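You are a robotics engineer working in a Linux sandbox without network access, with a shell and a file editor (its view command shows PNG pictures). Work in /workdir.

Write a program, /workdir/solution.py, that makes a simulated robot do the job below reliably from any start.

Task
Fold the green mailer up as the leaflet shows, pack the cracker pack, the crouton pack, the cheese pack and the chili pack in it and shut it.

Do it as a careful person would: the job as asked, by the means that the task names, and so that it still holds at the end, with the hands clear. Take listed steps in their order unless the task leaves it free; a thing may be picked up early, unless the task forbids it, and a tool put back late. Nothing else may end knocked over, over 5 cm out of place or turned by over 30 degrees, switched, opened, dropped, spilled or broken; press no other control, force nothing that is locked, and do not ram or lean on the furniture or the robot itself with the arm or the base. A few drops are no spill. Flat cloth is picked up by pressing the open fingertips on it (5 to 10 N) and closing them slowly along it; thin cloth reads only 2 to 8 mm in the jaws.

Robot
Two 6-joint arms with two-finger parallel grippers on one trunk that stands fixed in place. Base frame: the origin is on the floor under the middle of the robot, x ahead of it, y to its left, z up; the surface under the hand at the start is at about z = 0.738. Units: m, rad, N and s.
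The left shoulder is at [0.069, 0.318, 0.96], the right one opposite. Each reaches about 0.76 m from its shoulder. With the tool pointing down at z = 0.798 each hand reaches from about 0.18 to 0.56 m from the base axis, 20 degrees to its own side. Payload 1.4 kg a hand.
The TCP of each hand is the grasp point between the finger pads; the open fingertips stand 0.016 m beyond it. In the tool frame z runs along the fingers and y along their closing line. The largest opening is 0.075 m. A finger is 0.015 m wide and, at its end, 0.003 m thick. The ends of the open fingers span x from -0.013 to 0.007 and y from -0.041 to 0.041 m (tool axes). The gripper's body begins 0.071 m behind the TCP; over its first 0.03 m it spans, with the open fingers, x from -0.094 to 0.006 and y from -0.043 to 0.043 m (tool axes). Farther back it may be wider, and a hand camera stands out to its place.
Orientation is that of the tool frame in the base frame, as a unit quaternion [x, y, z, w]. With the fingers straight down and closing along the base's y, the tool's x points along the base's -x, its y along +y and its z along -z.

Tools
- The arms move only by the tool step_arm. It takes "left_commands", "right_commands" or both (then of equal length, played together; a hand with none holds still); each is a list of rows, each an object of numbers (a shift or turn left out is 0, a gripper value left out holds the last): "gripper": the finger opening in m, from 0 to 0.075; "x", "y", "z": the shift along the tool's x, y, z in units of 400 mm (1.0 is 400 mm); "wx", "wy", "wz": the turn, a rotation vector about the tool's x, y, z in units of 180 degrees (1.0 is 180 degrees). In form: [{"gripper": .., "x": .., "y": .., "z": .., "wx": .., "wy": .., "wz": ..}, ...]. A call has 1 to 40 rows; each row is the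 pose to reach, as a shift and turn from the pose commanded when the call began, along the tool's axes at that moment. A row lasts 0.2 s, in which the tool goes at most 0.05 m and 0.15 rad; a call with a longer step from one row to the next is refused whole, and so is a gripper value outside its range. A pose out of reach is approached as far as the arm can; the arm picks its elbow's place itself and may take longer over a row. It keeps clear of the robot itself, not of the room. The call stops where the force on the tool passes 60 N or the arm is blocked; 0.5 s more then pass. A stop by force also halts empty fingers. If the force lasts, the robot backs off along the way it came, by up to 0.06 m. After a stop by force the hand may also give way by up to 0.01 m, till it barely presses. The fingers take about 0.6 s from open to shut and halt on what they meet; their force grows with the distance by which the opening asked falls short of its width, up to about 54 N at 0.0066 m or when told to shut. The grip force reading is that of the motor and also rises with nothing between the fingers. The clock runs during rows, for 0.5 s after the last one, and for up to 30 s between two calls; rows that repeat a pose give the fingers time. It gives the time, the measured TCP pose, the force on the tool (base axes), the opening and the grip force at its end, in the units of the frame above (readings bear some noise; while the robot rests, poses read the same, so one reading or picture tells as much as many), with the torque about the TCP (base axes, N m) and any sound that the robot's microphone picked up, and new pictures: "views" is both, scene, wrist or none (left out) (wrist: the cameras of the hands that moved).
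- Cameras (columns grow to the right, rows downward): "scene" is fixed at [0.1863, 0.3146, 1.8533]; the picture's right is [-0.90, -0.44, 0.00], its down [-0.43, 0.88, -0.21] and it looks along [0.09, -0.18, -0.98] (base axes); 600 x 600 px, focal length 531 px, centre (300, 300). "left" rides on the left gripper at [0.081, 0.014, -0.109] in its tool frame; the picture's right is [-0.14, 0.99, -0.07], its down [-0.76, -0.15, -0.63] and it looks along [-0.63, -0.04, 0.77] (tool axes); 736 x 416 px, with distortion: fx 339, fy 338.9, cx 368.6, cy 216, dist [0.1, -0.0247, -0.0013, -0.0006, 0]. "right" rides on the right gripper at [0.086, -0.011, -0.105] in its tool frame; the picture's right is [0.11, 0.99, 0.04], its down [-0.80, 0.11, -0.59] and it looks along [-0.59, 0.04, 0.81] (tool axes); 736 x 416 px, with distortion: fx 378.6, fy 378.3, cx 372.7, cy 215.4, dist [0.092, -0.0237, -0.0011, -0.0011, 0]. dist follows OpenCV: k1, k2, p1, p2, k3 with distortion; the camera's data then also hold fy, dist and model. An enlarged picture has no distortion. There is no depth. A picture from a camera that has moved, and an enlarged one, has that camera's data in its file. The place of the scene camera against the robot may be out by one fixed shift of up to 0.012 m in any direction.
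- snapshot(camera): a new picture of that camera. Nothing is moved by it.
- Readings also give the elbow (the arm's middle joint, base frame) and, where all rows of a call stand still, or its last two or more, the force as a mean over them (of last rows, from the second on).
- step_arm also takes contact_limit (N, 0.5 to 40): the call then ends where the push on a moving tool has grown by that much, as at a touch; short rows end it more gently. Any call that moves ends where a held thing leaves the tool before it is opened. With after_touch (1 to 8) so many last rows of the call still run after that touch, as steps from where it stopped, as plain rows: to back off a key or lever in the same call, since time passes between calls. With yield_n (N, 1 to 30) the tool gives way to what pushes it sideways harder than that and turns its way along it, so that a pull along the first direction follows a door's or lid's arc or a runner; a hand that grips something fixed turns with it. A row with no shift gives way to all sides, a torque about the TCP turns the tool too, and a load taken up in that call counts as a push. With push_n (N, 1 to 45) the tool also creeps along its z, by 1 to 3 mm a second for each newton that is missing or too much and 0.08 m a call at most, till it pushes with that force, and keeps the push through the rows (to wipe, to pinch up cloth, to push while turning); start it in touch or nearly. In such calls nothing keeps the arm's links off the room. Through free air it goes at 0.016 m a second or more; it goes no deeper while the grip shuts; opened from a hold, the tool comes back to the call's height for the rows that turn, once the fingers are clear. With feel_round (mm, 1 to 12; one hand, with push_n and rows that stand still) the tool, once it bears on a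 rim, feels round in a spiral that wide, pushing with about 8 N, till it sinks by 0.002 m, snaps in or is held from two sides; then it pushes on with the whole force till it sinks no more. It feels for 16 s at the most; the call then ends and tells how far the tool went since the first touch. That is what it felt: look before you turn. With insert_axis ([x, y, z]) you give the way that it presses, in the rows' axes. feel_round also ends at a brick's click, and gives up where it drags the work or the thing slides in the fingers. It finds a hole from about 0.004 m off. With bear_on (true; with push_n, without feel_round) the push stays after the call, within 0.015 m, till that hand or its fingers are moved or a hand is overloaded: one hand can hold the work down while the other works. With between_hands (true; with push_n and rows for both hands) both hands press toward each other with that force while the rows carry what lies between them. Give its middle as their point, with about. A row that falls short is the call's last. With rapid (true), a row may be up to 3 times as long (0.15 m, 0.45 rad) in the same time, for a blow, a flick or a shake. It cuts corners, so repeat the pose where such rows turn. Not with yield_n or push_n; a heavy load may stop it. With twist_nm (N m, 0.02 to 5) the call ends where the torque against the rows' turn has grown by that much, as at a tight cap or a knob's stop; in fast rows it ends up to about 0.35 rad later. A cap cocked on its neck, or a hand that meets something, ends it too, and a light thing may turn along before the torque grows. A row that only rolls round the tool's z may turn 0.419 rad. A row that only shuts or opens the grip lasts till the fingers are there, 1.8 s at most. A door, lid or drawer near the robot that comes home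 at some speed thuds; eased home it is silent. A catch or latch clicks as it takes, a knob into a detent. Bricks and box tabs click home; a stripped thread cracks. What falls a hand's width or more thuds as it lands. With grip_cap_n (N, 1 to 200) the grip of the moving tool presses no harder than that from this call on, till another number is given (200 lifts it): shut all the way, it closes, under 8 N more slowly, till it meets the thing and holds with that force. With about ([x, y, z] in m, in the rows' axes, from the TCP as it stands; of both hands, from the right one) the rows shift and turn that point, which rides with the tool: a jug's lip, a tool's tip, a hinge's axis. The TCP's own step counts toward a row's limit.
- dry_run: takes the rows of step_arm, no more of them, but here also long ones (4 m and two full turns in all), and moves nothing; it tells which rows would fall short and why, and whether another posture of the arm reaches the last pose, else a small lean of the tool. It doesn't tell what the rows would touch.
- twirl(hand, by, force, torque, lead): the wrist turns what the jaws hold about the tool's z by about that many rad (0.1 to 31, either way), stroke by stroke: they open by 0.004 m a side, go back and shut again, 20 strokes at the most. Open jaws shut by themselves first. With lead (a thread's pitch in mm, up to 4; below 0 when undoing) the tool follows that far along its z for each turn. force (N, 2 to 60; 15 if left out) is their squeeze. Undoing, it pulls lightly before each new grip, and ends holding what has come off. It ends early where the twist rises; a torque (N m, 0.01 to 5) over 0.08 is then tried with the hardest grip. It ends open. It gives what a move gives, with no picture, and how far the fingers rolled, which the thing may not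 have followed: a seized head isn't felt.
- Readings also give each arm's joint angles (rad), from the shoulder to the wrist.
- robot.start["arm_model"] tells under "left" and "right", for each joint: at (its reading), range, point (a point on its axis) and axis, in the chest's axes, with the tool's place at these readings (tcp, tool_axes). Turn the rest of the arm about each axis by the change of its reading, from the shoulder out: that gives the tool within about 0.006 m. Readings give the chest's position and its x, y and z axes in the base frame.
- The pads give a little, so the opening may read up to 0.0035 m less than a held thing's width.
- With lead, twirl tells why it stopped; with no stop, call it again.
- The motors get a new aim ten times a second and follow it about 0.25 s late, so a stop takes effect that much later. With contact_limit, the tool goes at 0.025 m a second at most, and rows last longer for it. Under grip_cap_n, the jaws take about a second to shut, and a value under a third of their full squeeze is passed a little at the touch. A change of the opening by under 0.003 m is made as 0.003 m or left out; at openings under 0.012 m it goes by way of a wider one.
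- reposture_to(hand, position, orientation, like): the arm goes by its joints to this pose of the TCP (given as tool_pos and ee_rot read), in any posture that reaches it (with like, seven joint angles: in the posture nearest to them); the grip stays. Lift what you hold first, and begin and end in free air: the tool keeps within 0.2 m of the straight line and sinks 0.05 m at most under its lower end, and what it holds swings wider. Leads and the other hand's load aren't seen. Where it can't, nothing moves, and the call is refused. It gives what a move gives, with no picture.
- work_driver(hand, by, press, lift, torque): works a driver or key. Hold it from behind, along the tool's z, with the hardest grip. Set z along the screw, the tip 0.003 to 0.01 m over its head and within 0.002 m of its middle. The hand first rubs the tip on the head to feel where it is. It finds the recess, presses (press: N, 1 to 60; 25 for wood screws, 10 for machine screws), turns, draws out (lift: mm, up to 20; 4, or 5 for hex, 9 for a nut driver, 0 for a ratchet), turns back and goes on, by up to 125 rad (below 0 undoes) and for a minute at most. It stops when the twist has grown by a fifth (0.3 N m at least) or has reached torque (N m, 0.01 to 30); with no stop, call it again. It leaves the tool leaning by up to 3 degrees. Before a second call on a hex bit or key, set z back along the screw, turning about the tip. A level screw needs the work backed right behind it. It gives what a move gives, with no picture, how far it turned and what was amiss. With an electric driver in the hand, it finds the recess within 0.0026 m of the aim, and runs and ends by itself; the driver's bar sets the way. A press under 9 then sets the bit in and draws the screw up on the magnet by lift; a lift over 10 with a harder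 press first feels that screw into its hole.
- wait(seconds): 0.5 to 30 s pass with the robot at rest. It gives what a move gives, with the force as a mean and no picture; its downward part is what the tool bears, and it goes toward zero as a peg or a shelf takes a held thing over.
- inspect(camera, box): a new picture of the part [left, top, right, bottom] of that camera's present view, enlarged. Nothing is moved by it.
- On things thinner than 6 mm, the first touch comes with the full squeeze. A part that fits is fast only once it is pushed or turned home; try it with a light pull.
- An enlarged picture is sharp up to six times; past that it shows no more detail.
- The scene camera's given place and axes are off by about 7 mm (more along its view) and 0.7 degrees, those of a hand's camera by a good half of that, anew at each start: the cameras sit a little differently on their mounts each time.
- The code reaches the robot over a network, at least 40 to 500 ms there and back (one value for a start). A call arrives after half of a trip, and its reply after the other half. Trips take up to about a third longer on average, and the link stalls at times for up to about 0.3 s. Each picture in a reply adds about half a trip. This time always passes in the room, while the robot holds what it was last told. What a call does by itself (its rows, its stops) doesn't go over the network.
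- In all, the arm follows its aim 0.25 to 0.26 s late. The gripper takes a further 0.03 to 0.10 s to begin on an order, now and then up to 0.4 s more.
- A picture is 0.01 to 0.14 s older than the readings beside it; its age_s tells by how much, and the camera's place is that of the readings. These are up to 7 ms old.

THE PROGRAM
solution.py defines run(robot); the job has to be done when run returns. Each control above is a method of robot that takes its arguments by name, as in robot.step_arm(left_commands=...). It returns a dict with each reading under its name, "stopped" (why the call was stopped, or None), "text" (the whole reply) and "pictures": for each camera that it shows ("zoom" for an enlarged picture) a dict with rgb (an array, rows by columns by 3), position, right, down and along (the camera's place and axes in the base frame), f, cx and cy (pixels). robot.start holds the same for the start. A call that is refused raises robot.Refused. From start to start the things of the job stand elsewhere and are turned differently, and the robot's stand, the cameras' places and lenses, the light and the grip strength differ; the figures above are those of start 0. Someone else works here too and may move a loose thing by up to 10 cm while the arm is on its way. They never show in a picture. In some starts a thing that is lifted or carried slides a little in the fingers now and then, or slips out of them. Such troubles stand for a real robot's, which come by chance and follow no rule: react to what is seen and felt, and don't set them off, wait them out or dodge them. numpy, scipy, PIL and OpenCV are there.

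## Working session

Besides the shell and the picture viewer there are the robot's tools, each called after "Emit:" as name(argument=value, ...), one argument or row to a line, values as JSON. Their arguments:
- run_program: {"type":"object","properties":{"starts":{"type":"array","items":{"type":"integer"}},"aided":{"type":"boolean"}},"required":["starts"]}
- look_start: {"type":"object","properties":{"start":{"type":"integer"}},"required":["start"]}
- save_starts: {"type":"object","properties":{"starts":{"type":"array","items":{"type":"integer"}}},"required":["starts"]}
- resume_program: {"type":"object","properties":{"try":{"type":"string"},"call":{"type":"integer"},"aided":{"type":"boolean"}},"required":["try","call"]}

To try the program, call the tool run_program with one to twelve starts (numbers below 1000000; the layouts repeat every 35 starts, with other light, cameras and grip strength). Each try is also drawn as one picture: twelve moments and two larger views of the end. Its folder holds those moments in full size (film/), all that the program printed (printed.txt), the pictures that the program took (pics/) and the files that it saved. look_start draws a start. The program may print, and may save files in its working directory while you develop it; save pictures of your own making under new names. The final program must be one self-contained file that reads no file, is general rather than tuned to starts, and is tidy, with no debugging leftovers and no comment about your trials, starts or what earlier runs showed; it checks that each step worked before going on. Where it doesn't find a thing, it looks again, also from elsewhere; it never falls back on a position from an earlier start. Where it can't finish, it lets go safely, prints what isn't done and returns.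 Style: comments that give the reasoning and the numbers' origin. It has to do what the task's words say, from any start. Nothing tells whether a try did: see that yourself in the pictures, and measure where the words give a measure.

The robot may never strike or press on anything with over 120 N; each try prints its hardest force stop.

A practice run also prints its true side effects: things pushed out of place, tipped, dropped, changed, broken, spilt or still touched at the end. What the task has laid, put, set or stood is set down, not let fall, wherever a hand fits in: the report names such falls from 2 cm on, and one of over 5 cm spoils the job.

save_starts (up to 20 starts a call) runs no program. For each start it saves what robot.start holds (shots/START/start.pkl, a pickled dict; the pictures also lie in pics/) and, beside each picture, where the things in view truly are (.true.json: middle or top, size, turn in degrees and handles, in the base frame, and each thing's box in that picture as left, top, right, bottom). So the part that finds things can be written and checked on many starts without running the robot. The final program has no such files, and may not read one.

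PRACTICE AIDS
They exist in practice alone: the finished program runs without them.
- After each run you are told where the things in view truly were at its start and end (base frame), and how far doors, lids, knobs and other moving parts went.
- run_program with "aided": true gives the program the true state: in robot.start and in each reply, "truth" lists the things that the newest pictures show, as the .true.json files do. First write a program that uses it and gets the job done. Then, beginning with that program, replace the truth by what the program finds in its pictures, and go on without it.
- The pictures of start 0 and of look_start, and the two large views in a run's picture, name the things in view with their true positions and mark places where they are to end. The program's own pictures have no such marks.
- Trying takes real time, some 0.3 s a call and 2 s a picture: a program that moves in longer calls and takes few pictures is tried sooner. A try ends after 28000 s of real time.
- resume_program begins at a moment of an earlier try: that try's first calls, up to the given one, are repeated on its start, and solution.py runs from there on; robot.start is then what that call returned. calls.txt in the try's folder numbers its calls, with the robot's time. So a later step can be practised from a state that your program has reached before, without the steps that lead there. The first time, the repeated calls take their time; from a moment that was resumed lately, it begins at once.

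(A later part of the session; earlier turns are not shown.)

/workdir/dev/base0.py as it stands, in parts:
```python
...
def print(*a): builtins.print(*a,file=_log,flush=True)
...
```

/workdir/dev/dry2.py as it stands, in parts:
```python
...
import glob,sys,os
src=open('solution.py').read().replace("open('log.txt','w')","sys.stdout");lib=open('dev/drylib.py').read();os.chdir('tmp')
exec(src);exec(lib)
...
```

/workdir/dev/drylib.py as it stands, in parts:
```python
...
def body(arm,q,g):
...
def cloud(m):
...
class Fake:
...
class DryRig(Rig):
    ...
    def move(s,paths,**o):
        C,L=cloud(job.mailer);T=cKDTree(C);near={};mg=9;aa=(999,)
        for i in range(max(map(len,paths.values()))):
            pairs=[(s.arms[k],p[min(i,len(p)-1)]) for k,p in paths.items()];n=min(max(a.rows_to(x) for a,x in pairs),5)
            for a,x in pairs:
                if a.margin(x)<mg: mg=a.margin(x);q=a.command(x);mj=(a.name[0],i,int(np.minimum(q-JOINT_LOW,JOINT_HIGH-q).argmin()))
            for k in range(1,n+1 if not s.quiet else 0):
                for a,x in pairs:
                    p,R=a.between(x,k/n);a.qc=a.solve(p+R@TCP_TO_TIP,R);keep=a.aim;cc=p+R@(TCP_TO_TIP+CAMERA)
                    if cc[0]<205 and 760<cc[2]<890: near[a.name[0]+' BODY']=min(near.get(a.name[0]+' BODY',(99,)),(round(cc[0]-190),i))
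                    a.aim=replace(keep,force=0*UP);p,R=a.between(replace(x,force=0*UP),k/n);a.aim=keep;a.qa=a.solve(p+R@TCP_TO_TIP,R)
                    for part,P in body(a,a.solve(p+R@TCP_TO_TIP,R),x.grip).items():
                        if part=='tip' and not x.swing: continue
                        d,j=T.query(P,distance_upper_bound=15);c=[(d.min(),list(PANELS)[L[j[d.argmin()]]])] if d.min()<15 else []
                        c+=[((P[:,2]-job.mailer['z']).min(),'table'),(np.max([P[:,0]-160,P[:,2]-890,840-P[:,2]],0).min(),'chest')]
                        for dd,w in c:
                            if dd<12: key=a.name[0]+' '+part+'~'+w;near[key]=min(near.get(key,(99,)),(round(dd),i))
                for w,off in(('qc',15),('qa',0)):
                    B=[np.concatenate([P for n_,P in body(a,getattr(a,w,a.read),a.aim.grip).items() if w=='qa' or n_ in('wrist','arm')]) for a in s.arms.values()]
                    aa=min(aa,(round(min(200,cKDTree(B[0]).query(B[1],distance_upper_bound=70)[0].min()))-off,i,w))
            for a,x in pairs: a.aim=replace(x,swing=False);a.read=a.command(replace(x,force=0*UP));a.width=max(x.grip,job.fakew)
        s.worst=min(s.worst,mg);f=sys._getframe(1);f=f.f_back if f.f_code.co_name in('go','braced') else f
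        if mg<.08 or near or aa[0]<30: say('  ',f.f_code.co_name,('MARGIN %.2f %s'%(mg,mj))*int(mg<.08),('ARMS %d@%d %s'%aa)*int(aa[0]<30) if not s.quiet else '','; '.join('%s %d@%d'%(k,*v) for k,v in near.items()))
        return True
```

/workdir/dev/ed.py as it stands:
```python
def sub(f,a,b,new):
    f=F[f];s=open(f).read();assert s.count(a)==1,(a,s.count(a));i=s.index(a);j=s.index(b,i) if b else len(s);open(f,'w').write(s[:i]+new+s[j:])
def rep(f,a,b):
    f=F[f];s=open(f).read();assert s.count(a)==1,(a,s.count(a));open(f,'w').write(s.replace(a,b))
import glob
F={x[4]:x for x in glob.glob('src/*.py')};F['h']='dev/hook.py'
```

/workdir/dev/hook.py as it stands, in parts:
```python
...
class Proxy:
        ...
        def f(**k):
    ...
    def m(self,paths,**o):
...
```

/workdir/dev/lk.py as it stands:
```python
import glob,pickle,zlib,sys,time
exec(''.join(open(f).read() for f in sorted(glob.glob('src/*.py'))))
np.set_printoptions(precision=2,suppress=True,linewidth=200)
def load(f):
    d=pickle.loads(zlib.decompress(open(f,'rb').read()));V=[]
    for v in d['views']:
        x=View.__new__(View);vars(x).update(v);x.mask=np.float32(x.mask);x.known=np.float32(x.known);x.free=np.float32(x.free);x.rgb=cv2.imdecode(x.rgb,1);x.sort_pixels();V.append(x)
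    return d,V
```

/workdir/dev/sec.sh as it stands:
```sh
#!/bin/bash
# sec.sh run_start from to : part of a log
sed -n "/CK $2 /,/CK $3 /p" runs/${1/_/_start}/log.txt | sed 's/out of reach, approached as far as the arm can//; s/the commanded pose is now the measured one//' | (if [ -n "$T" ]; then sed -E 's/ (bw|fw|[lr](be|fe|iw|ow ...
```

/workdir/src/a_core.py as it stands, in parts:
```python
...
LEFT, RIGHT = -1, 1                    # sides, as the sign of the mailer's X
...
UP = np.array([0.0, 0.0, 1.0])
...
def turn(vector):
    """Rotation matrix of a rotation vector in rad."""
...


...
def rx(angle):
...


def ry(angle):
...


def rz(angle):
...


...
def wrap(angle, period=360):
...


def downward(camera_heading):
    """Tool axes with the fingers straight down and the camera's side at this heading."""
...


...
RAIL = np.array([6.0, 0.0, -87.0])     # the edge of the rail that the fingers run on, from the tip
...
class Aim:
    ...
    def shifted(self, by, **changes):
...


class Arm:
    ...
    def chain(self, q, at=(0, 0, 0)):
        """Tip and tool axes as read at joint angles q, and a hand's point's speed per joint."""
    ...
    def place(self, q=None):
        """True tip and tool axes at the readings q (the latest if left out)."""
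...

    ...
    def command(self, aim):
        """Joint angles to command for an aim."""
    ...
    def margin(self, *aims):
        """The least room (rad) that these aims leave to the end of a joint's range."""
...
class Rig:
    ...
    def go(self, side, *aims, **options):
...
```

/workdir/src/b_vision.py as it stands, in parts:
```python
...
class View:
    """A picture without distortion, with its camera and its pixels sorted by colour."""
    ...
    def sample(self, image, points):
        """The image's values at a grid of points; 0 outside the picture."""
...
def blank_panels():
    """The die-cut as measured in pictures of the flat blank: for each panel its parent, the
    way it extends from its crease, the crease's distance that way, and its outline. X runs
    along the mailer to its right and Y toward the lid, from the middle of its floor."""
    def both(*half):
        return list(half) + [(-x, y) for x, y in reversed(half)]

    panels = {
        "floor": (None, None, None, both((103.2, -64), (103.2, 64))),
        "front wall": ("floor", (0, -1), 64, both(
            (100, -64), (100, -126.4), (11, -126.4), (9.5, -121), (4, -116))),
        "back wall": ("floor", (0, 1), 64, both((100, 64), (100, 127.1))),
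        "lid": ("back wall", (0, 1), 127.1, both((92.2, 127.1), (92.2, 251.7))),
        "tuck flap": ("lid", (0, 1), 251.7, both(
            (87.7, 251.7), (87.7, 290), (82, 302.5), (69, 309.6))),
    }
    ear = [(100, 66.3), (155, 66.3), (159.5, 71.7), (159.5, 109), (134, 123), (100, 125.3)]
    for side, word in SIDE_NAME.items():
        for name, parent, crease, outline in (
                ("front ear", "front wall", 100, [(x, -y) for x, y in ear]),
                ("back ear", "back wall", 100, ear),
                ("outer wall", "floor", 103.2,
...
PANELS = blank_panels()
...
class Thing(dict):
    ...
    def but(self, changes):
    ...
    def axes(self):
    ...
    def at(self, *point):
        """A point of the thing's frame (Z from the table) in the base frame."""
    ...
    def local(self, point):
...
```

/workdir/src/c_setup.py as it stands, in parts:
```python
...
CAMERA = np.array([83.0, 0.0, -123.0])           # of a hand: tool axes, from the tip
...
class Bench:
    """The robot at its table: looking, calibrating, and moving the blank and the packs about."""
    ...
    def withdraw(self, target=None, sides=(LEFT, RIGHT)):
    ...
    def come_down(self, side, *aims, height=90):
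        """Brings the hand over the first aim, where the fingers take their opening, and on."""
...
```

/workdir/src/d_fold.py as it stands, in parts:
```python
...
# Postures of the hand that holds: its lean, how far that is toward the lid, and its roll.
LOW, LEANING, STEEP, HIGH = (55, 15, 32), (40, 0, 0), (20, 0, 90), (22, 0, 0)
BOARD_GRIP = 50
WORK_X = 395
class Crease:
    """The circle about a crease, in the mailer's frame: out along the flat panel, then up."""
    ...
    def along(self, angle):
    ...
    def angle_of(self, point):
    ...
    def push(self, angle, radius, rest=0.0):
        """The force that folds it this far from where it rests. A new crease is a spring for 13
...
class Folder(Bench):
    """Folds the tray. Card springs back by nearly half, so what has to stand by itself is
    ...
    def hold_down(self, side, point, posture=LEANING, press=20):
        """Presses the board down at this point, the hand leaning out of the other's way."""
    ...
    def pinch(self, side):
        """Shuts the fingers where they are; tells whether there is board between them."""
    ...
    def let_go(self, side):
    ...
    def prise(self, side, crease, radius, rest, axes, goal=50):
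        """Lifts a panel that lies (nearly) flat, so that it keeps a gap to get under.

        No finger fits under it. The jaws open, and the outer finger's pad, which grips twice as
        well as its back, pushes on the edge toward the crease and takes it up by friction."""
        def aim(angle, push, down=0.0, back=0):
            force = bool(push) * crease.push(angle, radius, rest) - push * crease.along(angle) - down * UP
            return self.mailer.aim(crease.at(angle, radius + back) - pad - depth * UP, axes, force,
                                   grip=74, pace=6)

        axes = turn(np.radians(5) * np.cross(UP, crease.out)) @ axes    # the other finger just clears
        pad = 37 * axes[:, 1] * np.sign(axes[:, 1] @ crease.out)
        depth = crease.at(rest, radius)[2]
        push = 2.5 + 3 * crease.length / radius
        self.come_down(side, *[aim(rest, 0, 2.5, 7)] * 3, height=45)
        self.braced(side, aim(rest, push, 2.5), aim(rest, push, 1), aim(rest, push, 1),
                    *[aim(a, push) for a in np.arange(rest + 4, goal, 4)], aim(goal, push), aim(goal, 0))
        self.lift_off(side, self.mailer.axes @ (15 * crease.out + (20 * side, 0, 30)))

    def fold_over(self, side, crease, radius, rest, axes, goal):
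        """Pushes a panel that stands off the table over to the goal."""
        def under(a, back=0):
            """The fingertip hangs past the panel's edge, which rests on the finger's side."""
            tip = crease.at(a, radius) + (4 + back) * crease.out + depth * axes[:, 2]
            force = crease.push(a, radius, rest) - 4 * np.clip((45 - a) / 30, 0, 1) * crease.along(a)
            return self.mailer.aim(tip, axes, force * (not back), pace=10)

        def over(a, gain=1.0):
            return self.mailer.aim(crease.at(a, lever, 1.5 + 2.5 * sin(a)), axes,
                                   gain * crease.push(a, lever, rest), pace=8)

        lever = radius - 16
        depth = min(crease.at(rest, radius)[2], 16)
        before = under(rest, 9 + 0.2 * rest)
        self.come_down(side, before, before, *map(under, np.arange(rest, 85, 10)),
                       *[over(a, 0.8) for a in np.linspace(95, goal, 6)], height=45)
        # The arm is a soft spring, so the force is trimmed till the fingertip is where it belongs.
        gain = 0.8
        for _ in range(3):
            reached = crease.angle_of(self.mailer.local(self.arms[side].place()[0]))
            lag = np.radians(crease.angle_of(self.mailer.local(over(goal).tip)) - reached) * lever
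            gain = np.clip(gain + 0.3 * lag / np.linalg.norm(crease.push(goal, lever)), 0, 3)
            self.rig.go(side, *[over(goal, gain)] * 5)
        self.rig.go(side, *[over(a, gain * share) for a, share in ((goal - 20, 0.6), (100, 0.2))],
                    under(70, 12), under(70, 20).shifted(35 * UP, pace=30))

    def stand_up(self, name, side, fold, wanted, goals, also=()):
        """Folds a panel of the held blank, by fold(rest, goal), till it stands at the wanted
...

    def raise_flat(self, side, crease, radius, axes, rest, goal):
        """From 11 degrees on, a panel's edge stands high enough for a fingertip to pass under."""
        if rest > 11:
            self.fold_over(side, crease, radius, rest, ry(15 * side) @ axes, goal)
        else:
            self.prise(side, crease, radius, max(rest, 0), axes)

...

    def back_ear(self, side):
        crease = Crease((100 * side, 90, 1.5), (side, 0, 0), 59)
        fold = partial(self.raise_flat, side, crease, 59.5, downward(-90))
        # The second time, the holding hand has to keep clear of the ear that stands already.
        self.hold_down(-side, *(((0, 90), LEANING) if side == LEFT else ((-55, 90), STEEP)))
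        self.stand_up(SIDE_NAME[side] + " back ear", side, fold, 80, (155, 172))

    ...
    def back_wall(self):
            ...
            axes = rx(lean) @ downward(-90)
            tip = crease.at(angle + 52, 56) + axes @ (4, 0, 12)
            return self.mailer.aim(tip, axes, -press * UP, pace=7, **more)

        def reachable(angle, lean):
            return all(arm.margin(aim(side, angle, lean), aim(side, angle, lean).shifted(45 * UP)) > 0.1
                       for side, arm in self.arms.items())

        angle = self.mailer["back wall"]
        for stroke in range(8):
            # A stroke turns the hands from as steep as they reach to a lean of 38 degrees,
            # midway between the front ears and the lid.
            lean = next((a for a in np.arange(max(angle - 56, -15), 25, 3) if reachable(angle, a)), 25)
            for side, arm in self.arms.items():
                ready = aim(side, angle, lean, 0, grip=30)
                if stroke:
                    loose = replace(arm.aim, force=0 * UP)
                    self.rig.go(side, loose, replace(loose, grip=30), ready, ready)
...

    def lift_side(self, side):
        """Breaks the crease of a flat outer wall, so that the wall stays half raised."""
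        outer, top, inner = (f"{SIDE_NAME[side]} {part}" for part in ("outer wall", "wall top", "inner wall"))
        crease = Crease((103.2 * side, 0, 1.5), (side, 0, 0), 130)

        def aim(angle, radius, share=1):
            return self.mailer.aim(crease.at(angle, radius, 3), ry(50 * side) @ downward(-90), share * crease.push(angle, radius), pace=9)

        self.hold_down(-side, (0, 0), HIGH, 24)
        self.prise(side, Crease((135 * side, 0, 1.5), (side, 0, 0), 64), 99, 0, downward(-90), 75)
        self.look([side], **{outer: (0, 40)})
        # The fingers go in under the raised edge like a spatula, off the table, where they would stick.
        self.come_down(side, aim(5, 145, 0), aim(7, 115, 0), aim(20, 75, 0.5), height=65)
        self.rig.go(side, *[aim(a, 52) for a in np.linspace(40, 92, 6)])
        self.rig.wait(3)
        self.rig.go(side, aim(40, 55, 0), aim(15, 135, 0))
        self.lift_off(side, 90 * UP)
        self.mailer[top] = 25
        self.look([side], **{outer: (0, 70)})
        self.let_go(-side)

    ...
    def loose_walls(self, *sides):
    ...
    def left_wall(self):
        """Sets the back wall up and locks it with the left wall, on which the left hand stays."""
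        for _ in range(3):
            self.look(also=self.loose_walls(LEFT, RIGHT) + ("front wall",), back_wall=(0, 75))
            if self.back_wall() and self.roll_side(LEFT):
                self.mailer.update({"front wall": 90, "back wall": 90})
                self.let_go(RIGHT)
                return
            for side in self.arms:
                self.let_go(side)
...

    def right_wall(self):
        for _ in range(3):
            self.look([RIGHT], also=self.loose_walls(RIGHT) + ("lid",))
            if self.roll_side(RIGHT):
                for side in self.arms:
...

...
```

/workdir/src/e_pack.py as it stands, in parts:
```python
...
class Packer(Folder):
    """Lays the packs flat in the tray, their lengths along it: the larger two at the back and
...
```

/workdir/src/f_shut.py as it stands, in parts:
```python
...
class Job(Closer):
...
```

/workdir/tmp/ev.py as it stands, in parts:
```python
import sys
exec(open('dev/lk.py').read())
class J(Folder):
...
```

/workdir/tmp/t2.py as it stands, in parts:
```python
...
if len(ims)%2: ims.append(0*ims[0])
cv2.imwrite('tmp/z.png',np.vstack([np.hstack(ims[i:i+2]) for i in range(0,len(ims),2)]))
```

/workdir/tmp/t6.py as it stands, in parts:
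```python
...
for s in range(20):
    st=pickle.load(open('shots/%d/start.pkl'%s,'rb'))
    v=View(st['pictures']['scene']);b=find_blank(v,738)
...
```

```bash
cd /workdir && python3 - <<'E'
exec(open('dev/ed.py').read())
sub('d','    def fold_over(','        # The arm is a soft spring','''    def fold_over(self, side, crease, radius, rest, axes, goal, opening):
        """Pushes a panel that stands off the table over to the goal: with the side of the shut
        fingers or, if they have an opening, with the outer one's pad."""
        def aim(a, point, force, pace):
            grip = opening * np.interp(a, (45, 95), (1, 0.4))
            return self.mailer.aim(point - (grip / 2 or -3) * crease.out, axes, force, grip=grip, pace=pace)

        def under(a, back=0):
            """The fingertip hangs past the panel's edge, which rests on the finger."""
            force = crease.push(a, radius, rest) - 4 * np.clip((45 - a) / 30, 0, 1) * crease.along(a)
            return aim(a, crease.at(a, radius) + (1 + back) * crease.out + depth * axes[:, 2],
                       force * (not back), 10)

        def over(a, gain=1.0):
            return aim(a, crease.at(a, lever, 1.5), gain * crease.push(a, lever, rest), 8)

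        lever = radius - 16
        depth = min(crease.at(rest, radius)[2], 16)
        before = under(rest, 9 + 0.2 * rest)
        self.come_down(side, before, before, *map(under, np.arange(rest, 85, 10)),
                       *[over(a, 0.8) for a in np.linspace(95, goal, 6)], height=45)
''')
sub('d','    def raise_flat(','    def back_ear(','''    def raise_flat(self, side, crease, radius, axes, opening, rest, goal):
        """From 11 degrees on, a panel's edge stands high enough for a fingertip to pass under."""
        if rest > 11:
            self.fold_over(side, crease, radius, rest, ry(15 * side) @ axes, goal, opening)
        else:
            self.prise(side, crease, radius, max(rest, 0), axes)

    def front_wall(self):
        crease = Crease((-25, -64, 1.5), (0, -1, 0), 200)
        # With the jaws open, the hand stays 40 mm farther from the robot's chest.
        fold = partial(self.raise_flat, LEFT, crease, 62.4, downward(180), 74)
        self.hold_down(RIGHT, HP[0], HP[1], 24)
        # Past 137 degrees its ears would meet the flat side walls.
        self.stand_up("front wall", LEFT, fold, 75, (135, 137))

''')
rep('d',"crease, 59.5, downward(-90))","crease, 59.5, downward(-90), 0)")
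E
cat > dev/dry3.py <<'E'
"""dry3.py x 'code': dry-run code on the sources, the mailer at x"""
import glob,sys,os
src=''.join(open(f).read() for f in sorted(glob.glob('src/*.py')));lib=open('dev/drylib.py').read().replace('cc[0]<205','cc[0]<225')
exec(src);exec(lib)
Rig=DryRig
SEQ={}
def look(self,sides=(LEFT,RIGHT),target=None,also=(),**r):
    for n in r:
        n=n.replace('_',' ')
        if SEQ.get(n): self.mailer[n]=SEQ[n].pop(0)
    self.withdraw(target,sides);return []
Folder.look=look;Folder.measure=lambda *a,**k:[];DryRig.view=lambda *a:None;Packer.held_off=lambda *a:0;Packer.covers_floor=Folder.pinch=Bench.sight_pack=Bench.holds=lambda *a:True
def new(x=380,y=0,yaw=-90,**k):
    global job
    job=Job(Fake());job.fakew=0;job.mailer.update(x=x,y=y,yaw=yaw);job.mailer.update({n.replace('_',' '):v for n,v in k.items()});job.rig.quiet=True;job.withdraw();job.rig.quiet=False;return job
TRAY={n:90 for n in PANELS if n not in('floor','lid','tuck flap') and 'wing' not in n}
exec(sys.argv[1] if len(sys.argv)>1 else sys.stdin.read())
E
python3 dev/dry3.py "
for HP in (((0,0),(40,0,0)),((-15,0),(40,0,0)),((-15,0),(45,0,15)),((-15,0),(45,10,0)),((-15,0),(42,0,-25))):
  for x in (335,430):
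    print(HP,x);new(x);SEQ['front wall']=[13,80];job.front_wall()
"
```

```text
((0, 0), (40, 0, 0)) 335
   come_down   r BODY 25@2
   come_down  ARMS 7@0 qa l finger~chest 11@0
   come_down  ARMS 2@0 qa l finger~chest 11@0
   come_down  ARMS 1@0 qa 
   prise  ARMS -12@12 qc r BODY -12@6
   lift_off  ARMS 12@0 qa 
   come_down  ARMS 29@0 qa 
   come_down  ARMS 9@0 qa 
   come_down  ARMS 7@15 qa l finger~front wall 11@2
   fold_over  ARMS 7@0 qa 
   lift_off   r BODY 33@0
((0, 0), (40, 0, 0)) 430
   come_down  ARMS 7@0 qa 
   come_down  ARMS 2@0 qa 
   come_down  ARMS 1@0 qa 
   prise  ARMS -13@0 qc 
   lift_off  ARMS 3@0 qc 
   come_down  ARMS 29@0 qa 
   come_down  ARMS 9@0 qa 
   come_down  ARMS 7@15 qa l finger~front wall 11@2
   fold_over  ARMS 7@0 qa 
((-15, 0), (40, 0, 0)) 335
   come_down   r BODY 24@2
   come_down  ARMS 4@0 qa l finger~chest 11@0
   come_down  ARMS 2@0 qa l finger~chest 11@0
   come_down  ARMS 2@0 qa 
   prise  ARMS -14@12 qc r BODY -13@6
   lift_off  ARMS 4@0 qc 
   come_down  ARMS 20@0 qa 
   come_down  ARMS 5@0 qa 
   come_down  ARMS 1@15 qa l finger~front wall 11@2
   fold_over  ARMS 1@0 qa 
   fold_over  ARMS 3@0 qa 
   lift_off   r BODY 32@0
((-15, 0), (40, 0, 0)) 430
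   come_down  ARMS 4@0 qa 
   come_down  ARMS 2@0 qa 
   prise  ARMS -14@16 qc 
   lift_off  ARMS -6@0 qc 
   come_down  ARMS 20@0 qa 
   come_down  ARMS 5@0 qa 
   come_down  ARMS 1@15 qa l finger~front wall 11@2
   fold_over  ARMS 1@0 qa 
   fold_over  ARMS 3@0 qa 
((-15, 0), (45, 0, 15)) 335
   come_down   r BODY 23@2
   come_down  ARMS 20@0 qc l finger~chest 11@0
   come_down  ARMS 5@0 qa l finger~chest 11@0
   come_down  ARMS 3@0 qa 
   prise  ARMS -13@0 qc r BODY -15@5
   lift_off  ARMS 4@0 qa 
   come_down  ARMS 22@0 qa 
   come_down  ARMS 2@5 qa l finger~front wall 11@2
   fold_over  ARMS 3@0 qa 
   fold_over  ARMS 4@0 qa 
   lift_off   r BODY 32@0; r cam~front wall 1@0
((-15, 0), (45, 0, 15)) 430
   come_down  ARMS 9@0 qc 
   come_down  ARMS 5@0 qa 
   come_down  ARMS 3@0 qa 
   prise  ARMS -13@3 qc 
   lift_off  ARMS -7@0 qc 
   come_down  ARMS 22@0 qa 
   come_down  ARMS 2@5 qa l finger~front wall 11@2
   fold_over  ARMS 3@0 qa 
   fold_over  ARMS 4@0 qa 
   lift_off   r cam~front wall 1@0
((-15, 0), (45, 10, 0)) 335
   come_down  ARMS 5@0 qa l finger~chest 11@0
   come_down  ARMS 2@0 qa l finger~chest 11@0
   come_down  ARMS 2@0 qa 
   prise  ARMS -8@13 qc r BODY 12@6
   lift_off  ARMS 15@0 qa 
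   come_down  ARMS 24@0 qa 
   come_down  ARMS 4@0 qa 
   come_down  ARMS 5@0 qa l finger~front wall 11@2
   fold_over  ARMS 6@0 qa 
   fold_over  ARMS 5@0 qa 
((-15, 0), (45, 10, 0)) 430
   come_down  ARMS 5@0 qa 
   come_down  ARMS 2@0 qa 
   prise  ARMS -14@1 qc 
   lift_off  ARMS 6@0 qc 
   come_down  ARMS 24@0 qa 
   come_down  ARMS 4@0 qa 
   come_down  ARMS 5@0 qa l finger~front wall 11@2
   fold_over  ARMS 6@0 qa 
   fold_over  ARMS 5@0 qa 
((-15, 0), (42, 0, -25)) 335
   come_down   r finger~floor 10@0; r finger~table 11@0; r BODY 32@2
   come_down  ARMS 1@0 qa l finger~chest 11@0
   come_down  ARMS 2@0 qa 
   prise  ARMS -11@8 qc r BODY -3@5; r finger~floor 10@0; r finger~table 11@0
   lift_off  ARMS 3@0 qa 
   come_down  ARMS 2@0 qa 
   come_down  ARMS 1@0 qa l finger~front wall 11@2
   fold_over  ARMS 2@0 qa 
   fold_over  ARMS 1@2 qa 
   lift_off   r finger~floor 10@0; r finger~table 11@0
((-15, 0), (42, 0, -25)) 430
   come_down   r finger~floor 10@0; r finger~table 11@0
   come_down  ARMS 1@0 qa 
   come_down  ARMS 2@0 qa 
   prise  ARMS -10@0 qc r finger~floor 10@0; r finger~table 11@0
   lift_off  ARMS 3@0 qa 
   come_down  ARMS 2@0 qa 
   come_down  ARMS 1@0 qa l finger~front wall 11@2
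   fold_over  ARMS 2@0 qa 
   fold_over  ARMS 1@2 qa 
   lift_off   r finger~floor 10@0; r finger~table 11@0
```

```bash
cd /workdir && cat > tmp/s1.py <<'E'
import itertools
def B(arm,aim,cmd):
    q=arm.command(aim if cmd else replace(aim,force=0*UP));P=body(arm,q,aim.grip);tip,R,_=arm.chain(q)
    return P,tip+R@CAMERA
def pack(arm,aims):
    c=[B(arm,a,1) for a in aims];t=[B(arm,a,0) for a in aims]
    return (cKDTree(np.concatenate([np.r_[P['wrist'],P['arm']] for P,_ in c])),cKDTree(np.concatenate([np.concatenate(list(P.values())) for P,_ in t])),
      min([cc[0]-190 if 750<cc[2]<900 else 99 for _,cc in c]),arm.margin(*aims),np.concatenate([np.concatenate([v for k,v in P.items() if k!='tip']) for P,_ in t]))
def dist(a,b): return min(99,a.query(b.data[::2],distance_upper_bound=90)[0].min())
res={}
for x in (335,430):
    new(x);m=job.mailer;L,R=job.arms[LEFT],job.arms[RIGHT]
    C=cKDTree(np.concatenate([cloud(m.but({'front wall':a}))[0] for a in(0,60,90,115,137)]))
    Ls={}
    for X,cam,lean in itertools.product((-25,-45),(180,0),(0,12)):
        cr=Crease((X,-64,1.5),(0,-1,0),200);ax=rx(5)@ry(-lean)@downward(cam)
        A=[m.aim(cr.at(a,62.4)+(0,37,0),ax,cr.push(a,62.4)-12*cr.along(a)+(12*-X/126,0,0),grip=74) for a in(0,20,45)]
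        ax=ry(-25)@downward(cam)
        F=[m.aim(cr.at(a,46)+(0,15,0),ax,cr.push(a,46),grip=30) for a in(95,135)]
        Ls[X,cam,lean]=(pack(L,A),pack(L,F))
        print(x,X,cam,lean,[(round(p[2]),round(p[3],2)) for p in Ls[X,cam,lean]])
    for lean,tw,roll in itertools.product((35,45),(0,20,40,60),(-30,0,30,60,90)):
        ax=rz(tw)@ry(lean)@downward(roll-tw-90)
        p=pack(R,[m.aim((0,0,3),ax,(-2,-8,-24))]);f=pack(R,[m.aim((0,0,3),ax,(0,0,-24))])
        if min(p[3],f[3])<.08: continue
        cl=C.query(f[4])[0].min();far=(m.local(f[4])[:,1]).max()
        for k,(a,b) in Ls.items():
            res.setdefault((k,lean,tw,roll),[]).append((dist(p[0],a[0])-15,dist(p[1],a[1]),dist(f[0],b[0])-15,dist(f[1],b[1]),p[2]-10,cl*2,min(p[3],f[3])*200))
out=sorted([(np.min(v),k,np.min(v,0)) for k,v in res.items() if len(v)==2],key=lambda r:-r[0])
for k0 in Ls:
    for r in [r for r in out if r[1][0]==k0][:3]: print(r[1],r[2])
E
python3 dev/dry3.py < tmp/s1.py
```

```text
335 -25 180 0 [(85, np.float64(1.06)), (124, np.float64(0.92))]
335 -25 180 12 [(93, np.float64(0.93)), (124, np.float64(0.92))]
335 -25 0 0 [(99, np.float64(-0.5)), (99, np.float64(-0.18))]
335 -25 0 12 [(99, np.float64(-0.41)), (99, np.float64(-0.18))]
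335 -45 180 0 [(89, np.float64(1.08)), (125, np.float64(0.86))]
335 -45 180 12 [(98, np.float64(0.86)), (125, np.float64(0.86))]
335 -45 0 0 [(99, np.float64(-0.45)), (99, np.float64(-0.12))]
335 -45 0 12 [(99, np.float64(-0.36)), (99, np.float64(-0.12))]
430 -25 180 0 [(99, np.float64(0.97)), (222, np.float64(1.07))]
430 -25 180 12 [(198, np.float64(1.2)), (222, np.float64(1.07))]
430 -25 0 0 [(99, np.float64(-0.28)), (99, np.float64(-0.03))]
430 -25 0 12 [(99, np.float64(-0.19)), (99, np.float64(-0.03))]
430 -45 180 0 [(99, np.float64(1.05)), (223, np.float64(1.07))]
430 -45 180 12 [(204, np.float64(1.16)), (223, np.float64(1.07))]
430 -45 0 0 [(99, np.float64(-0.23)), (99, np.float64(0.03))]
430 -45 0 12 [(99, np.float64(-0.14)), (99, np.float64(0.03))]
((-25, 180, 0), 45, 0, -30) [ -2.   1.  84.  17.  -3.   4. 166.]
((-25, 180, 0), 45, 20, -30) [ -4.   2.  84.   7.  44.   1. 141.]
((-25, 180, 0), 35, 20, -30) [ -9.   3.  70.   2.  36.  16. 137.]
((-25, 180, 12), 45, 20, 0) [ 26.  19.  74.  44.  35.  19. 137.]
((-25, 180, 12), 45, 20, 30) [ 12.  52.  60.  42.  41.   9. 134.]
((-25, 180, 12), 35, 20, -30) [ 20.   2.  70.   2.  36.  16. 137.]
((-25, 0, 0), 35, 20, 30) [ 33.  30.  84.  27.  37.  27. 125.]
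((-25, 0, 0), 45, 20, 0) [ 71.  18.  84.  33.  35.  19. 137.]
((-25, 0, 0), 45, 40, 90) [32. 32. 84. 14. 89. 30. 23.]
((-25, 0, 12), 35, 20, 30) [ 70.  47.  84.  27.  37.  27. 125.]
((-25, 0, 12), 45, 20, 0) [ 84.  34.  84.  33.  35.  19. 137.]
((-25, 0, 12), 35, 20, 0) [ 84.  18.  84.  30.  28.  30. 129.]
((-45, 180, 0), 45, 20, -30) [  9.   4.  84.  26.  44.   1. 141.]
((-45, 180, 0), 45, 20, 0) [  0.  18.  84.  56.  35.  19. 137.]
((-45, 180, 0), 45, 0, -30) [ 12.   2.  84.  32.  -3.   4. 166.]
((-45, 180, 12), 35, 20, 0) [ 24.  21.  72.  43.  28.  30. 129.]
((-45, 180, 12), 45, 20, 0) [ 44.  39.  84.  56.  35.  19. 137.]
((-45, 180, 12), 35, 20, 30) [  9.  49.  51.  36.  37.  27. 125.]
((-45, 0, 0), 35, 20, 30) [ 50.  47.  84.  43.  37.  27. 125.]
((-45, 0, 0), 45, 40, 90) [45. 37. 84. 31. 89. 30. 23.]
((-45, 0, 0), 45, 20, 0) [ 84.  27.  84.  49.  35.  19. 137.]
((-45, 0, 12), 35, 20, 0) [ 84.  29.  84.  48.  28.  30. 129.]
((-45, 0, 12), 35, 20, 30) [ 84.  60.  84.  43.  37.  27. 125.]
((-45, 0, 12), 45, 40, 90) [84. 45. 84. 31. 89. 30. 23.]
```

```bash
cd /workdir && python3 - <<'E'
exec(open('dev/ed.py').read())
rep('d','''        crease = Crease((-25, -64, 1.5), (0, -1, 0), 200)
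        # With the jaws open, the hand stays 40 mm farther from the robot's chest.
        fold = partial(self.raise_flat, LEFT, crease, 62.4, downward(180), 74)
        self.hold_down(RIGHT, HP[0], HP[1], 24)
''','''        crease = Crease((-35, -64, 1.5), (0, -1, 0), 200)
        # With the jaws open, the hand stays 40 mm farther from the robot's chest.
        fold = partial(self.raise_flat, LEFT, crease, 62.4, ry(-8) @ downward(180), 74)
        self.hold_down(RIGHT, (10, 0), ASIDE, 24)
''')
rep('d',"LOW, LEANING, STEEP, HIGH = (55, 15, 32), (40, 0, 0)","ASIDE, LEANING, STEEP, HIGH = (44, 20, 3), (40, 0, 0)")
sub('d','''        def aim(angle, push, down=0.0, back=0):''','''        depth = crease.at(rest, radius)[2]
        push''','''        def aim(angle, push, down=0.0, back=0):
            force = bool(push) * crease.push(angle, radius, rest) + push * (slant - crease.along(angle))
            return self.mailer.aim(crease.at(angle, radius + back) - pad - depth * UP, axes,
                                   force - down * UP, grip=74, pace=6)

        along = np.cross(UP, crease.out)
        axes = turn(np.radians(5) * along) @ axes                 # the other finger just clears
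        pad = 37 * axes[:, 1] * np.sign(axes[:, 1] @ crease.out)
        # The push slants most of the way toward the other hand, or the blank would swivel.
        to_hold = self.mailer.local(self.arms[-side].aim.tip) - crease.at(0, radius)
        slant = 0.6 * along * (to_hold @ along) / np.linalg.norm(to_hold)
''')
sub('d','''        angle = self.mailer["back wall"]
        for stroke in range(8):''','    def lift_side(','''        angle = start = min(self.mailer["back wall"], 80)
        while angle < 86:
            # A stroke turns the hands to a lean of 38 degrees, midway between the front ears and
            # the lid. It starts as steep as they reach, and as keeps their sloping side off the lid.
            lean = max(angle - 56, -15)
            while lean < 25 and not reachable(angle, lean):
                lean += 3
            for side, arm in self.arms.items():
                ready = aim(side, angle, lean, 0, grip=30)
                if angle == start:
                    self.come_down(side, ready, height=45)
                else:
                    loose = replace(arm.aim, force=0 * UP)
                    self.rig.go(side, loose, replace(loose, grip=30), ready, ready)
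                if not self.pinch(side):
                    return False
                self.rig.go(side, aim(side, angle, lean))
            turns = np.linspace(0, min(38 - lean, 88 - angle), 6)
            if angle > 30:      # once the lid is off the table, they draw the mailer straight
                self.mailer.update(x=WORK_X, y=0, yaw=-90)
            self.rig.move({side: [aim(side, angle + a, lean + a) for a in turns] for side in self.arms})
            angle, lean = angle + turns[-1], lean + turns[-1]
        # In a light grip the ears can turn, so they come down on the floor and don't tip it.
        for press, cap in ((6, 12), (4, BOARD_GRIP)):
            self.rig.move({side: [aim(side, 91, lean + 93 - angle, press)] * 4 for side in self.arms},
                          grip_cap_n=cap)
        pinned = self.pin_ears()
        self.let_go(LEFT)
        self.look([LEFT], back_wall=(40, 95), front_wall=(70, 95))
        return pinned and self.mailer["back wall"] > 70

    def ease_back(self, side, crease, gauge, start):
        """Turns a hand about the crease till the angle gauge(tip, axes) is 4 degrees less than at
        the joint readings start. Friction swallows small moves, so it goes by the readings."""
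        arm, pivot = self.arms[side], self.mailer.at(*crease.centre)
        for _ in range(12):
            lack = wrap(gauge(*arm.place(start)) - 4 - gauge(*arm.place()))
            if abs(lack) < 0.8:
                break
            spin = turn(np.radians(np.clip(lack, -2, 2)) * self.mailer.axes @ np.cross(crease.out, UP))
            self.rig.go(side, *[replace(arm.aim, tip=pivot + spin @ (arm.aim.tip - pivot),
                                        axes=arm.aim.axes if arm.aim.grip else spin @ arm.aim.axes)] * 2)

    def pin_ears(self):
        """The right hand holds both walls: its rail bears the front ear down, and its fingertips
        grip the back one. A side wall closes only between walls at 85 to 90 degrees, so each is
        turned till its ears stand on the floor, at 92, and eased back from there."""
        def aim(angle, press):
            # The rail's edge lies on the ear 18 mm from the wall: 63 mm from the wall's crease
            # and 17 degrees ahead of it.
            axes = rx(53) @ downward(-90)
            return self.mailer.aim(front.at(angle + 17, 63) - axes @ RAIL, axes,
                                   -press * front.along(min(angle, 90) + 10), grip=30, pace=5, at=RAIL)

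        def by_rail(tip, axes):
            return front.angle_of(self.mailer.local(tip + axes @ RAIL))

        def by_grip(_, axes):
            return back.angle_of(back.centre + axes[:, 2] @ self.mailer.axes)

        front, back = Crease((99, -64, 1.5), (0, -1, 0), 200), Crease((-100, 64, 1.5), (0, 1, 0), 200)
        arm, stands, upright = self.arms[RIGHT], self.mailer["front wall"], self.arms[LEFT].read
        loose = replace(arm.aim, force=0 * UP)
        self.rig.go(RIGHT, loose, replace(loose, grip=30), aim(stands, 0).shifted(8 * UP),
                    aim(stands, 7), aim(stands, 7), aim(98, 7), aim(98, 7))
        self.ease_back(RIGHT, front, by_rail, arm.read)
        self.ease_back(LEFT, back, by_grip, upright)
        return self.pinch(RIGHT)

''')
rep('d','''self.mailer.update({"front wall": 90, "back wall": 90})
                self.let_go(RIGHT)''','''self.mailer.update({"front wall": 88, "back wall": 88})
                self.let_go(RIGHT)''')
rep('d','''self.look([RIGHT], also=self.loose_walls(RIGHT) + ("lid",))''','''self.look([RIGHT], also=self.loose_walls(RIGHT)[1:] + ("lid",), right_outer_wall=(0, 60))''')
E
python3 dev/dry3.py "
for x in (335,430):
    print(x);new(x);SEQ['front wall']=[13,80];job.front_wall()
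    SEQ.update({s+' front ear':[90] for s in('left','right')});SEQ.update({s+' back ear':[13,90] for s in('left','right')});SEQ.update({s+' outer wall':[5,45] for s in('left','right')})
    for f in (job.front_ear,job.back_ear,job.lift_side):
        for s in (LEFT,RIGHT): print(f.__name__,s);f(s)
" | cut -c1-200; bash dev/sec.sh 061_1 survey laid | head -40; grep table runs/061_start*/log.txt | cut -c1-330
```

```text
335
   come_down   r finger~floor 11@0
   come_down   l finger~chest 10@0
   prise   l finger~chest 12@0; r finger~floor 11@0
   come_down   l finger~front wall 9@2
   lift_off   r finger~floor 11@0
front_ear -1
   front_ear   r finger~front wall 1@0
   come_down  ARMS 27@14 qa l finger~left front ear 0@3
   sweep  ARMS 27@0 qa l finger~left front ear 4@0
   lift_off   r finger~front wall 0@0
front_ear 1
   front_ear   l finger~front wall 0@0
   come_down  ARMS 27@14 qa r finger~right front ear 0@3
   sweep  ARMS 27@0 qa r finger~right front ear 4@0
   lift_off   l finger~front wall 0@0
back_ear -1
back_ear 1
lift_side -1
   come_down   r BODY 33@2
   prise   r BODY 33@22
lift_side 1
   come_down   l BODY 33@2
   prise   l BODY 33@22
430
   come_down   r finger~floor 11@0
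   prise  ARMS 25@0 qc r finger~floor 11@0
   come_down   l finger~front wall 9@2
   lift_off   r finger~floor 11@0
front_ear -1
   front_ear   r finger~front wall 1@0
   come_down  ARMS 27@14 qa l finger~left front ear 0@3
   sweep  ARMS 27@0 qa l finger~left front ear 4@0
   lift_off   r finger~front wall 0@0
front_ear 1
   front_ear   l finger~front wall 0@0
   come_down  ARMS 27@14 qa r finger~right front ear 0@3
   sweep  ARMS 27@0 qa r finger~right front ear 4@0
   lift_off   l finger~front wall 0@0
back_ear -1
   prise MARGIN -0.09 ('l', 16, 2)  
   lift_off MARGIN -0.09 ('l', 0, 2)  
back_ear 1
   prise MARGIN -0.09 ('r', 16, 2)  
   lift_off MARGIN -0.09 ('r', 0, 2)  
lift_side -1
lift_side 1
CK survey #50 t=89 est(342.4 117.9 -64.8) d(8.6 -10.9 -4.1 -2.2) tilt0 
table yaw 14 edge 229 leaflet 714 goal 395 0 -90 packs [array([275., 484.,  56.,  73.,  49.]), array([437., 412., 157.,  83.,  60.]), array([648., 201
 #51 approach:7 l tip[138 213 98] off[-1 0 3] w75 F[-0.1 -0.2 0.4] d(14 3 -2) 
 #53 approach:7 l tip[142 216 88] off[0 -2 -4] w75 F[-0.5 -0.5 0.9] d(14 3 -2) 
 #55 draw_near:7 l tip[134 209 3] off[-1 -5 -9] w0 F[-1.7 -0.5 0.6] d(7 4 1) 
 #57 approach:7 l tip[140 212 89] off[1 -2 -3] w75 F[0.6 1. -1. ] d(6 4 1) 
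 #59 approach:7 l tip[121 231 99] off[1 0 4] w75 F[-0.2 -0.1 -0. ] d(6 4 1) 
 #61 draw_near:7 l tip[109 226 4] off[-3 -4 -8] w0 F[-1.1 -0.4 0.3] d(-2 3 5) 
 #63 approach:7 l tip[120 235 93] off[-1 -1 -3] w75 F[-0.4 -0.4 0.9] d(-3 2 6) 
 #65 approach:7 l tip[94 258 92] off[0 0 -4] w75 F[-0.2 -0.3 0.7] d(-3 2 6) 
 #67 draw_near:7 l tip[78 244 8] off[-4 -3 -4] w0 F[-0.3 0.2 -1.7] d(-30 -13 16) 
   > LIMIT 68 left 2 [-23.1  75.9  14.2  75.3  -1.1  77.4] go
 #69 approach:7 l tip[96 258 93] off[1 -1 -3] w75 F[-0. 0.1 -0. ] d(-30 -14 16) 
 #71 approach:7 l tip[22 242 96] off[2 0 -4] w75 F[-0. 0.2 -0.5] d(-30 -14 16) 
 #73 draw_near:7 l tip[-8 211 6] off[-4 -5 -6] w0 F[-0.7 -0.3 -0.3] d(-67 -39 28) 
 #75 approach:7 l tip[20 239 102] off[-1 1 2] w74 F[0. -0.1 0. ] d(-67 -39 28) 
 #77 approach:7 l tip[-63 207 99] off[-2 -1 -1] w74 F[0.3 0.1 0. ] d(-67 -39 28) 
 #79 draw_near:7 l tip[-91 178 8] off[-2 -3 -4] w0 F[-0.6 -0.3 -0.6] d(-97 -79 39) 
 #81 approach:7 l tip[-65 200 101] off[-2 -1 1] w75 F[0.2 -0.2 0.4] d(-98 -79 39) 
 #83 approach:7 l tip[-137 155 98] off[1 -1 -2] w75 F[-0.3 -0.1 0.2] d(-98 -79 39) 
 #85 draw_near:7 l tip[-161 168 7] off[-6 -6 -5] w0 F[-0.1 0. 0.5] d(-98 -79 40) 
 #87 approach:7 l tip[-140 157 98] off[-1 0 -2] w75 F[0.1 -0.4 0.6] d(-98 -79 40) 
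 #89 approach:7 l tip[-168 188 99] off[-1 1 -1] w75 F[0.2 -1. 1.4] d(-98 -79 40) 
 #91 draw_near:7 l tip[-115 154 12] off[1 1 0] w0 F[0.5 -0.8 -1.7] d(-99 -84 39) 
TROUBLE a pack won't be picked up
real 178 cpu 17
runs/061_start0/log.txt:table yaw 0 edge 185 leaflet 665 goal 345 0 -90 packs [array([250., 608.,  68.,  88.,  54.]), array([353., 580.,  45.,  74.,  46.]), array([422., -68.,  63.,  58.,  47.]), array([ 360., -248.,  180.,   80.,   55.])]
runs/061_start1/log.txt:table yaw 14 edge 229 leaflet 714 goal 395 0 -90 packs [array([275., 484.,  56.,  73.,  49.]), array([437., 412., 157.,  83.,  60.]), array([648., 201.,  99.,  76.,  39.]), array([615.,  50., 135.,  85.,  57.]), array([ 548., -237.,   72.,   84.,   70.])]
runs/061_start3/log.txt:table yaw 12 edge 310 leaflet 806 goal 420 0 -90 packs [array([667., 529.,  85., 122.,  76.]), array([445., 440., 159.,  90.,  63.]), array([652., -93.,  11.,  70.,  43.]), array([ 510., -214.,   59.,   68.,   54.])]
runs/061_start8/log.txt:table yaw -4 edge 208 leaflet 703 goal 375 0 -90 packs [array([468., 563.,  56., 122.,  67.]), array([578., 530., 180.,  75.,  70.]), array([ 362., -100.,   90.,   80.,   55.]), array([ 420., -300.,   90.,   90.,   50.])]
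```

```bash
cd /workdir && ls shots/0 shots/0/pics; python3 - <<'E'
import json,glob
exec(open('dev/lk.py').read())
ims=[]
for s in range(20):
    f=glob.glob('shots/%d/pics/*scene.png'%s)[0]
    d=pickle.load(open('shots/%d/start.pkl'%s,'rb'));v=View(d['pictures']['scene'])
    y,x=np.meshgrid(np.arange(750,-550,-3.5),np.arange(900,50,-3.5));g=np.dstack([x,y,0*x+740])
    im=v.sample(v.rgb,g)[...,::-1].copy()
    for sy in (300,-300): cv2.circle(im,(int((750-sy)/3.5),int((900-60)/3.5)),int(560/3.5),(255,255,0),1)
    cv2.putText(im,str(s),(3,16),0,.6,(0,255,255),2);ims.append(im)
cv2.imwrite('tmp/z.png',np.vstack([np.hstack(ims[i:i+4]) for i in range(0,20,4)]))
E
```

```text
shots/0:
pics
start.pkl

shots/0/pics:
000_left.json
000_left.png
000_left.true.json
000_right.json
000_right.png
000_right.true.json
000_scene.json
000_scene.png
000_scene.true.json
```

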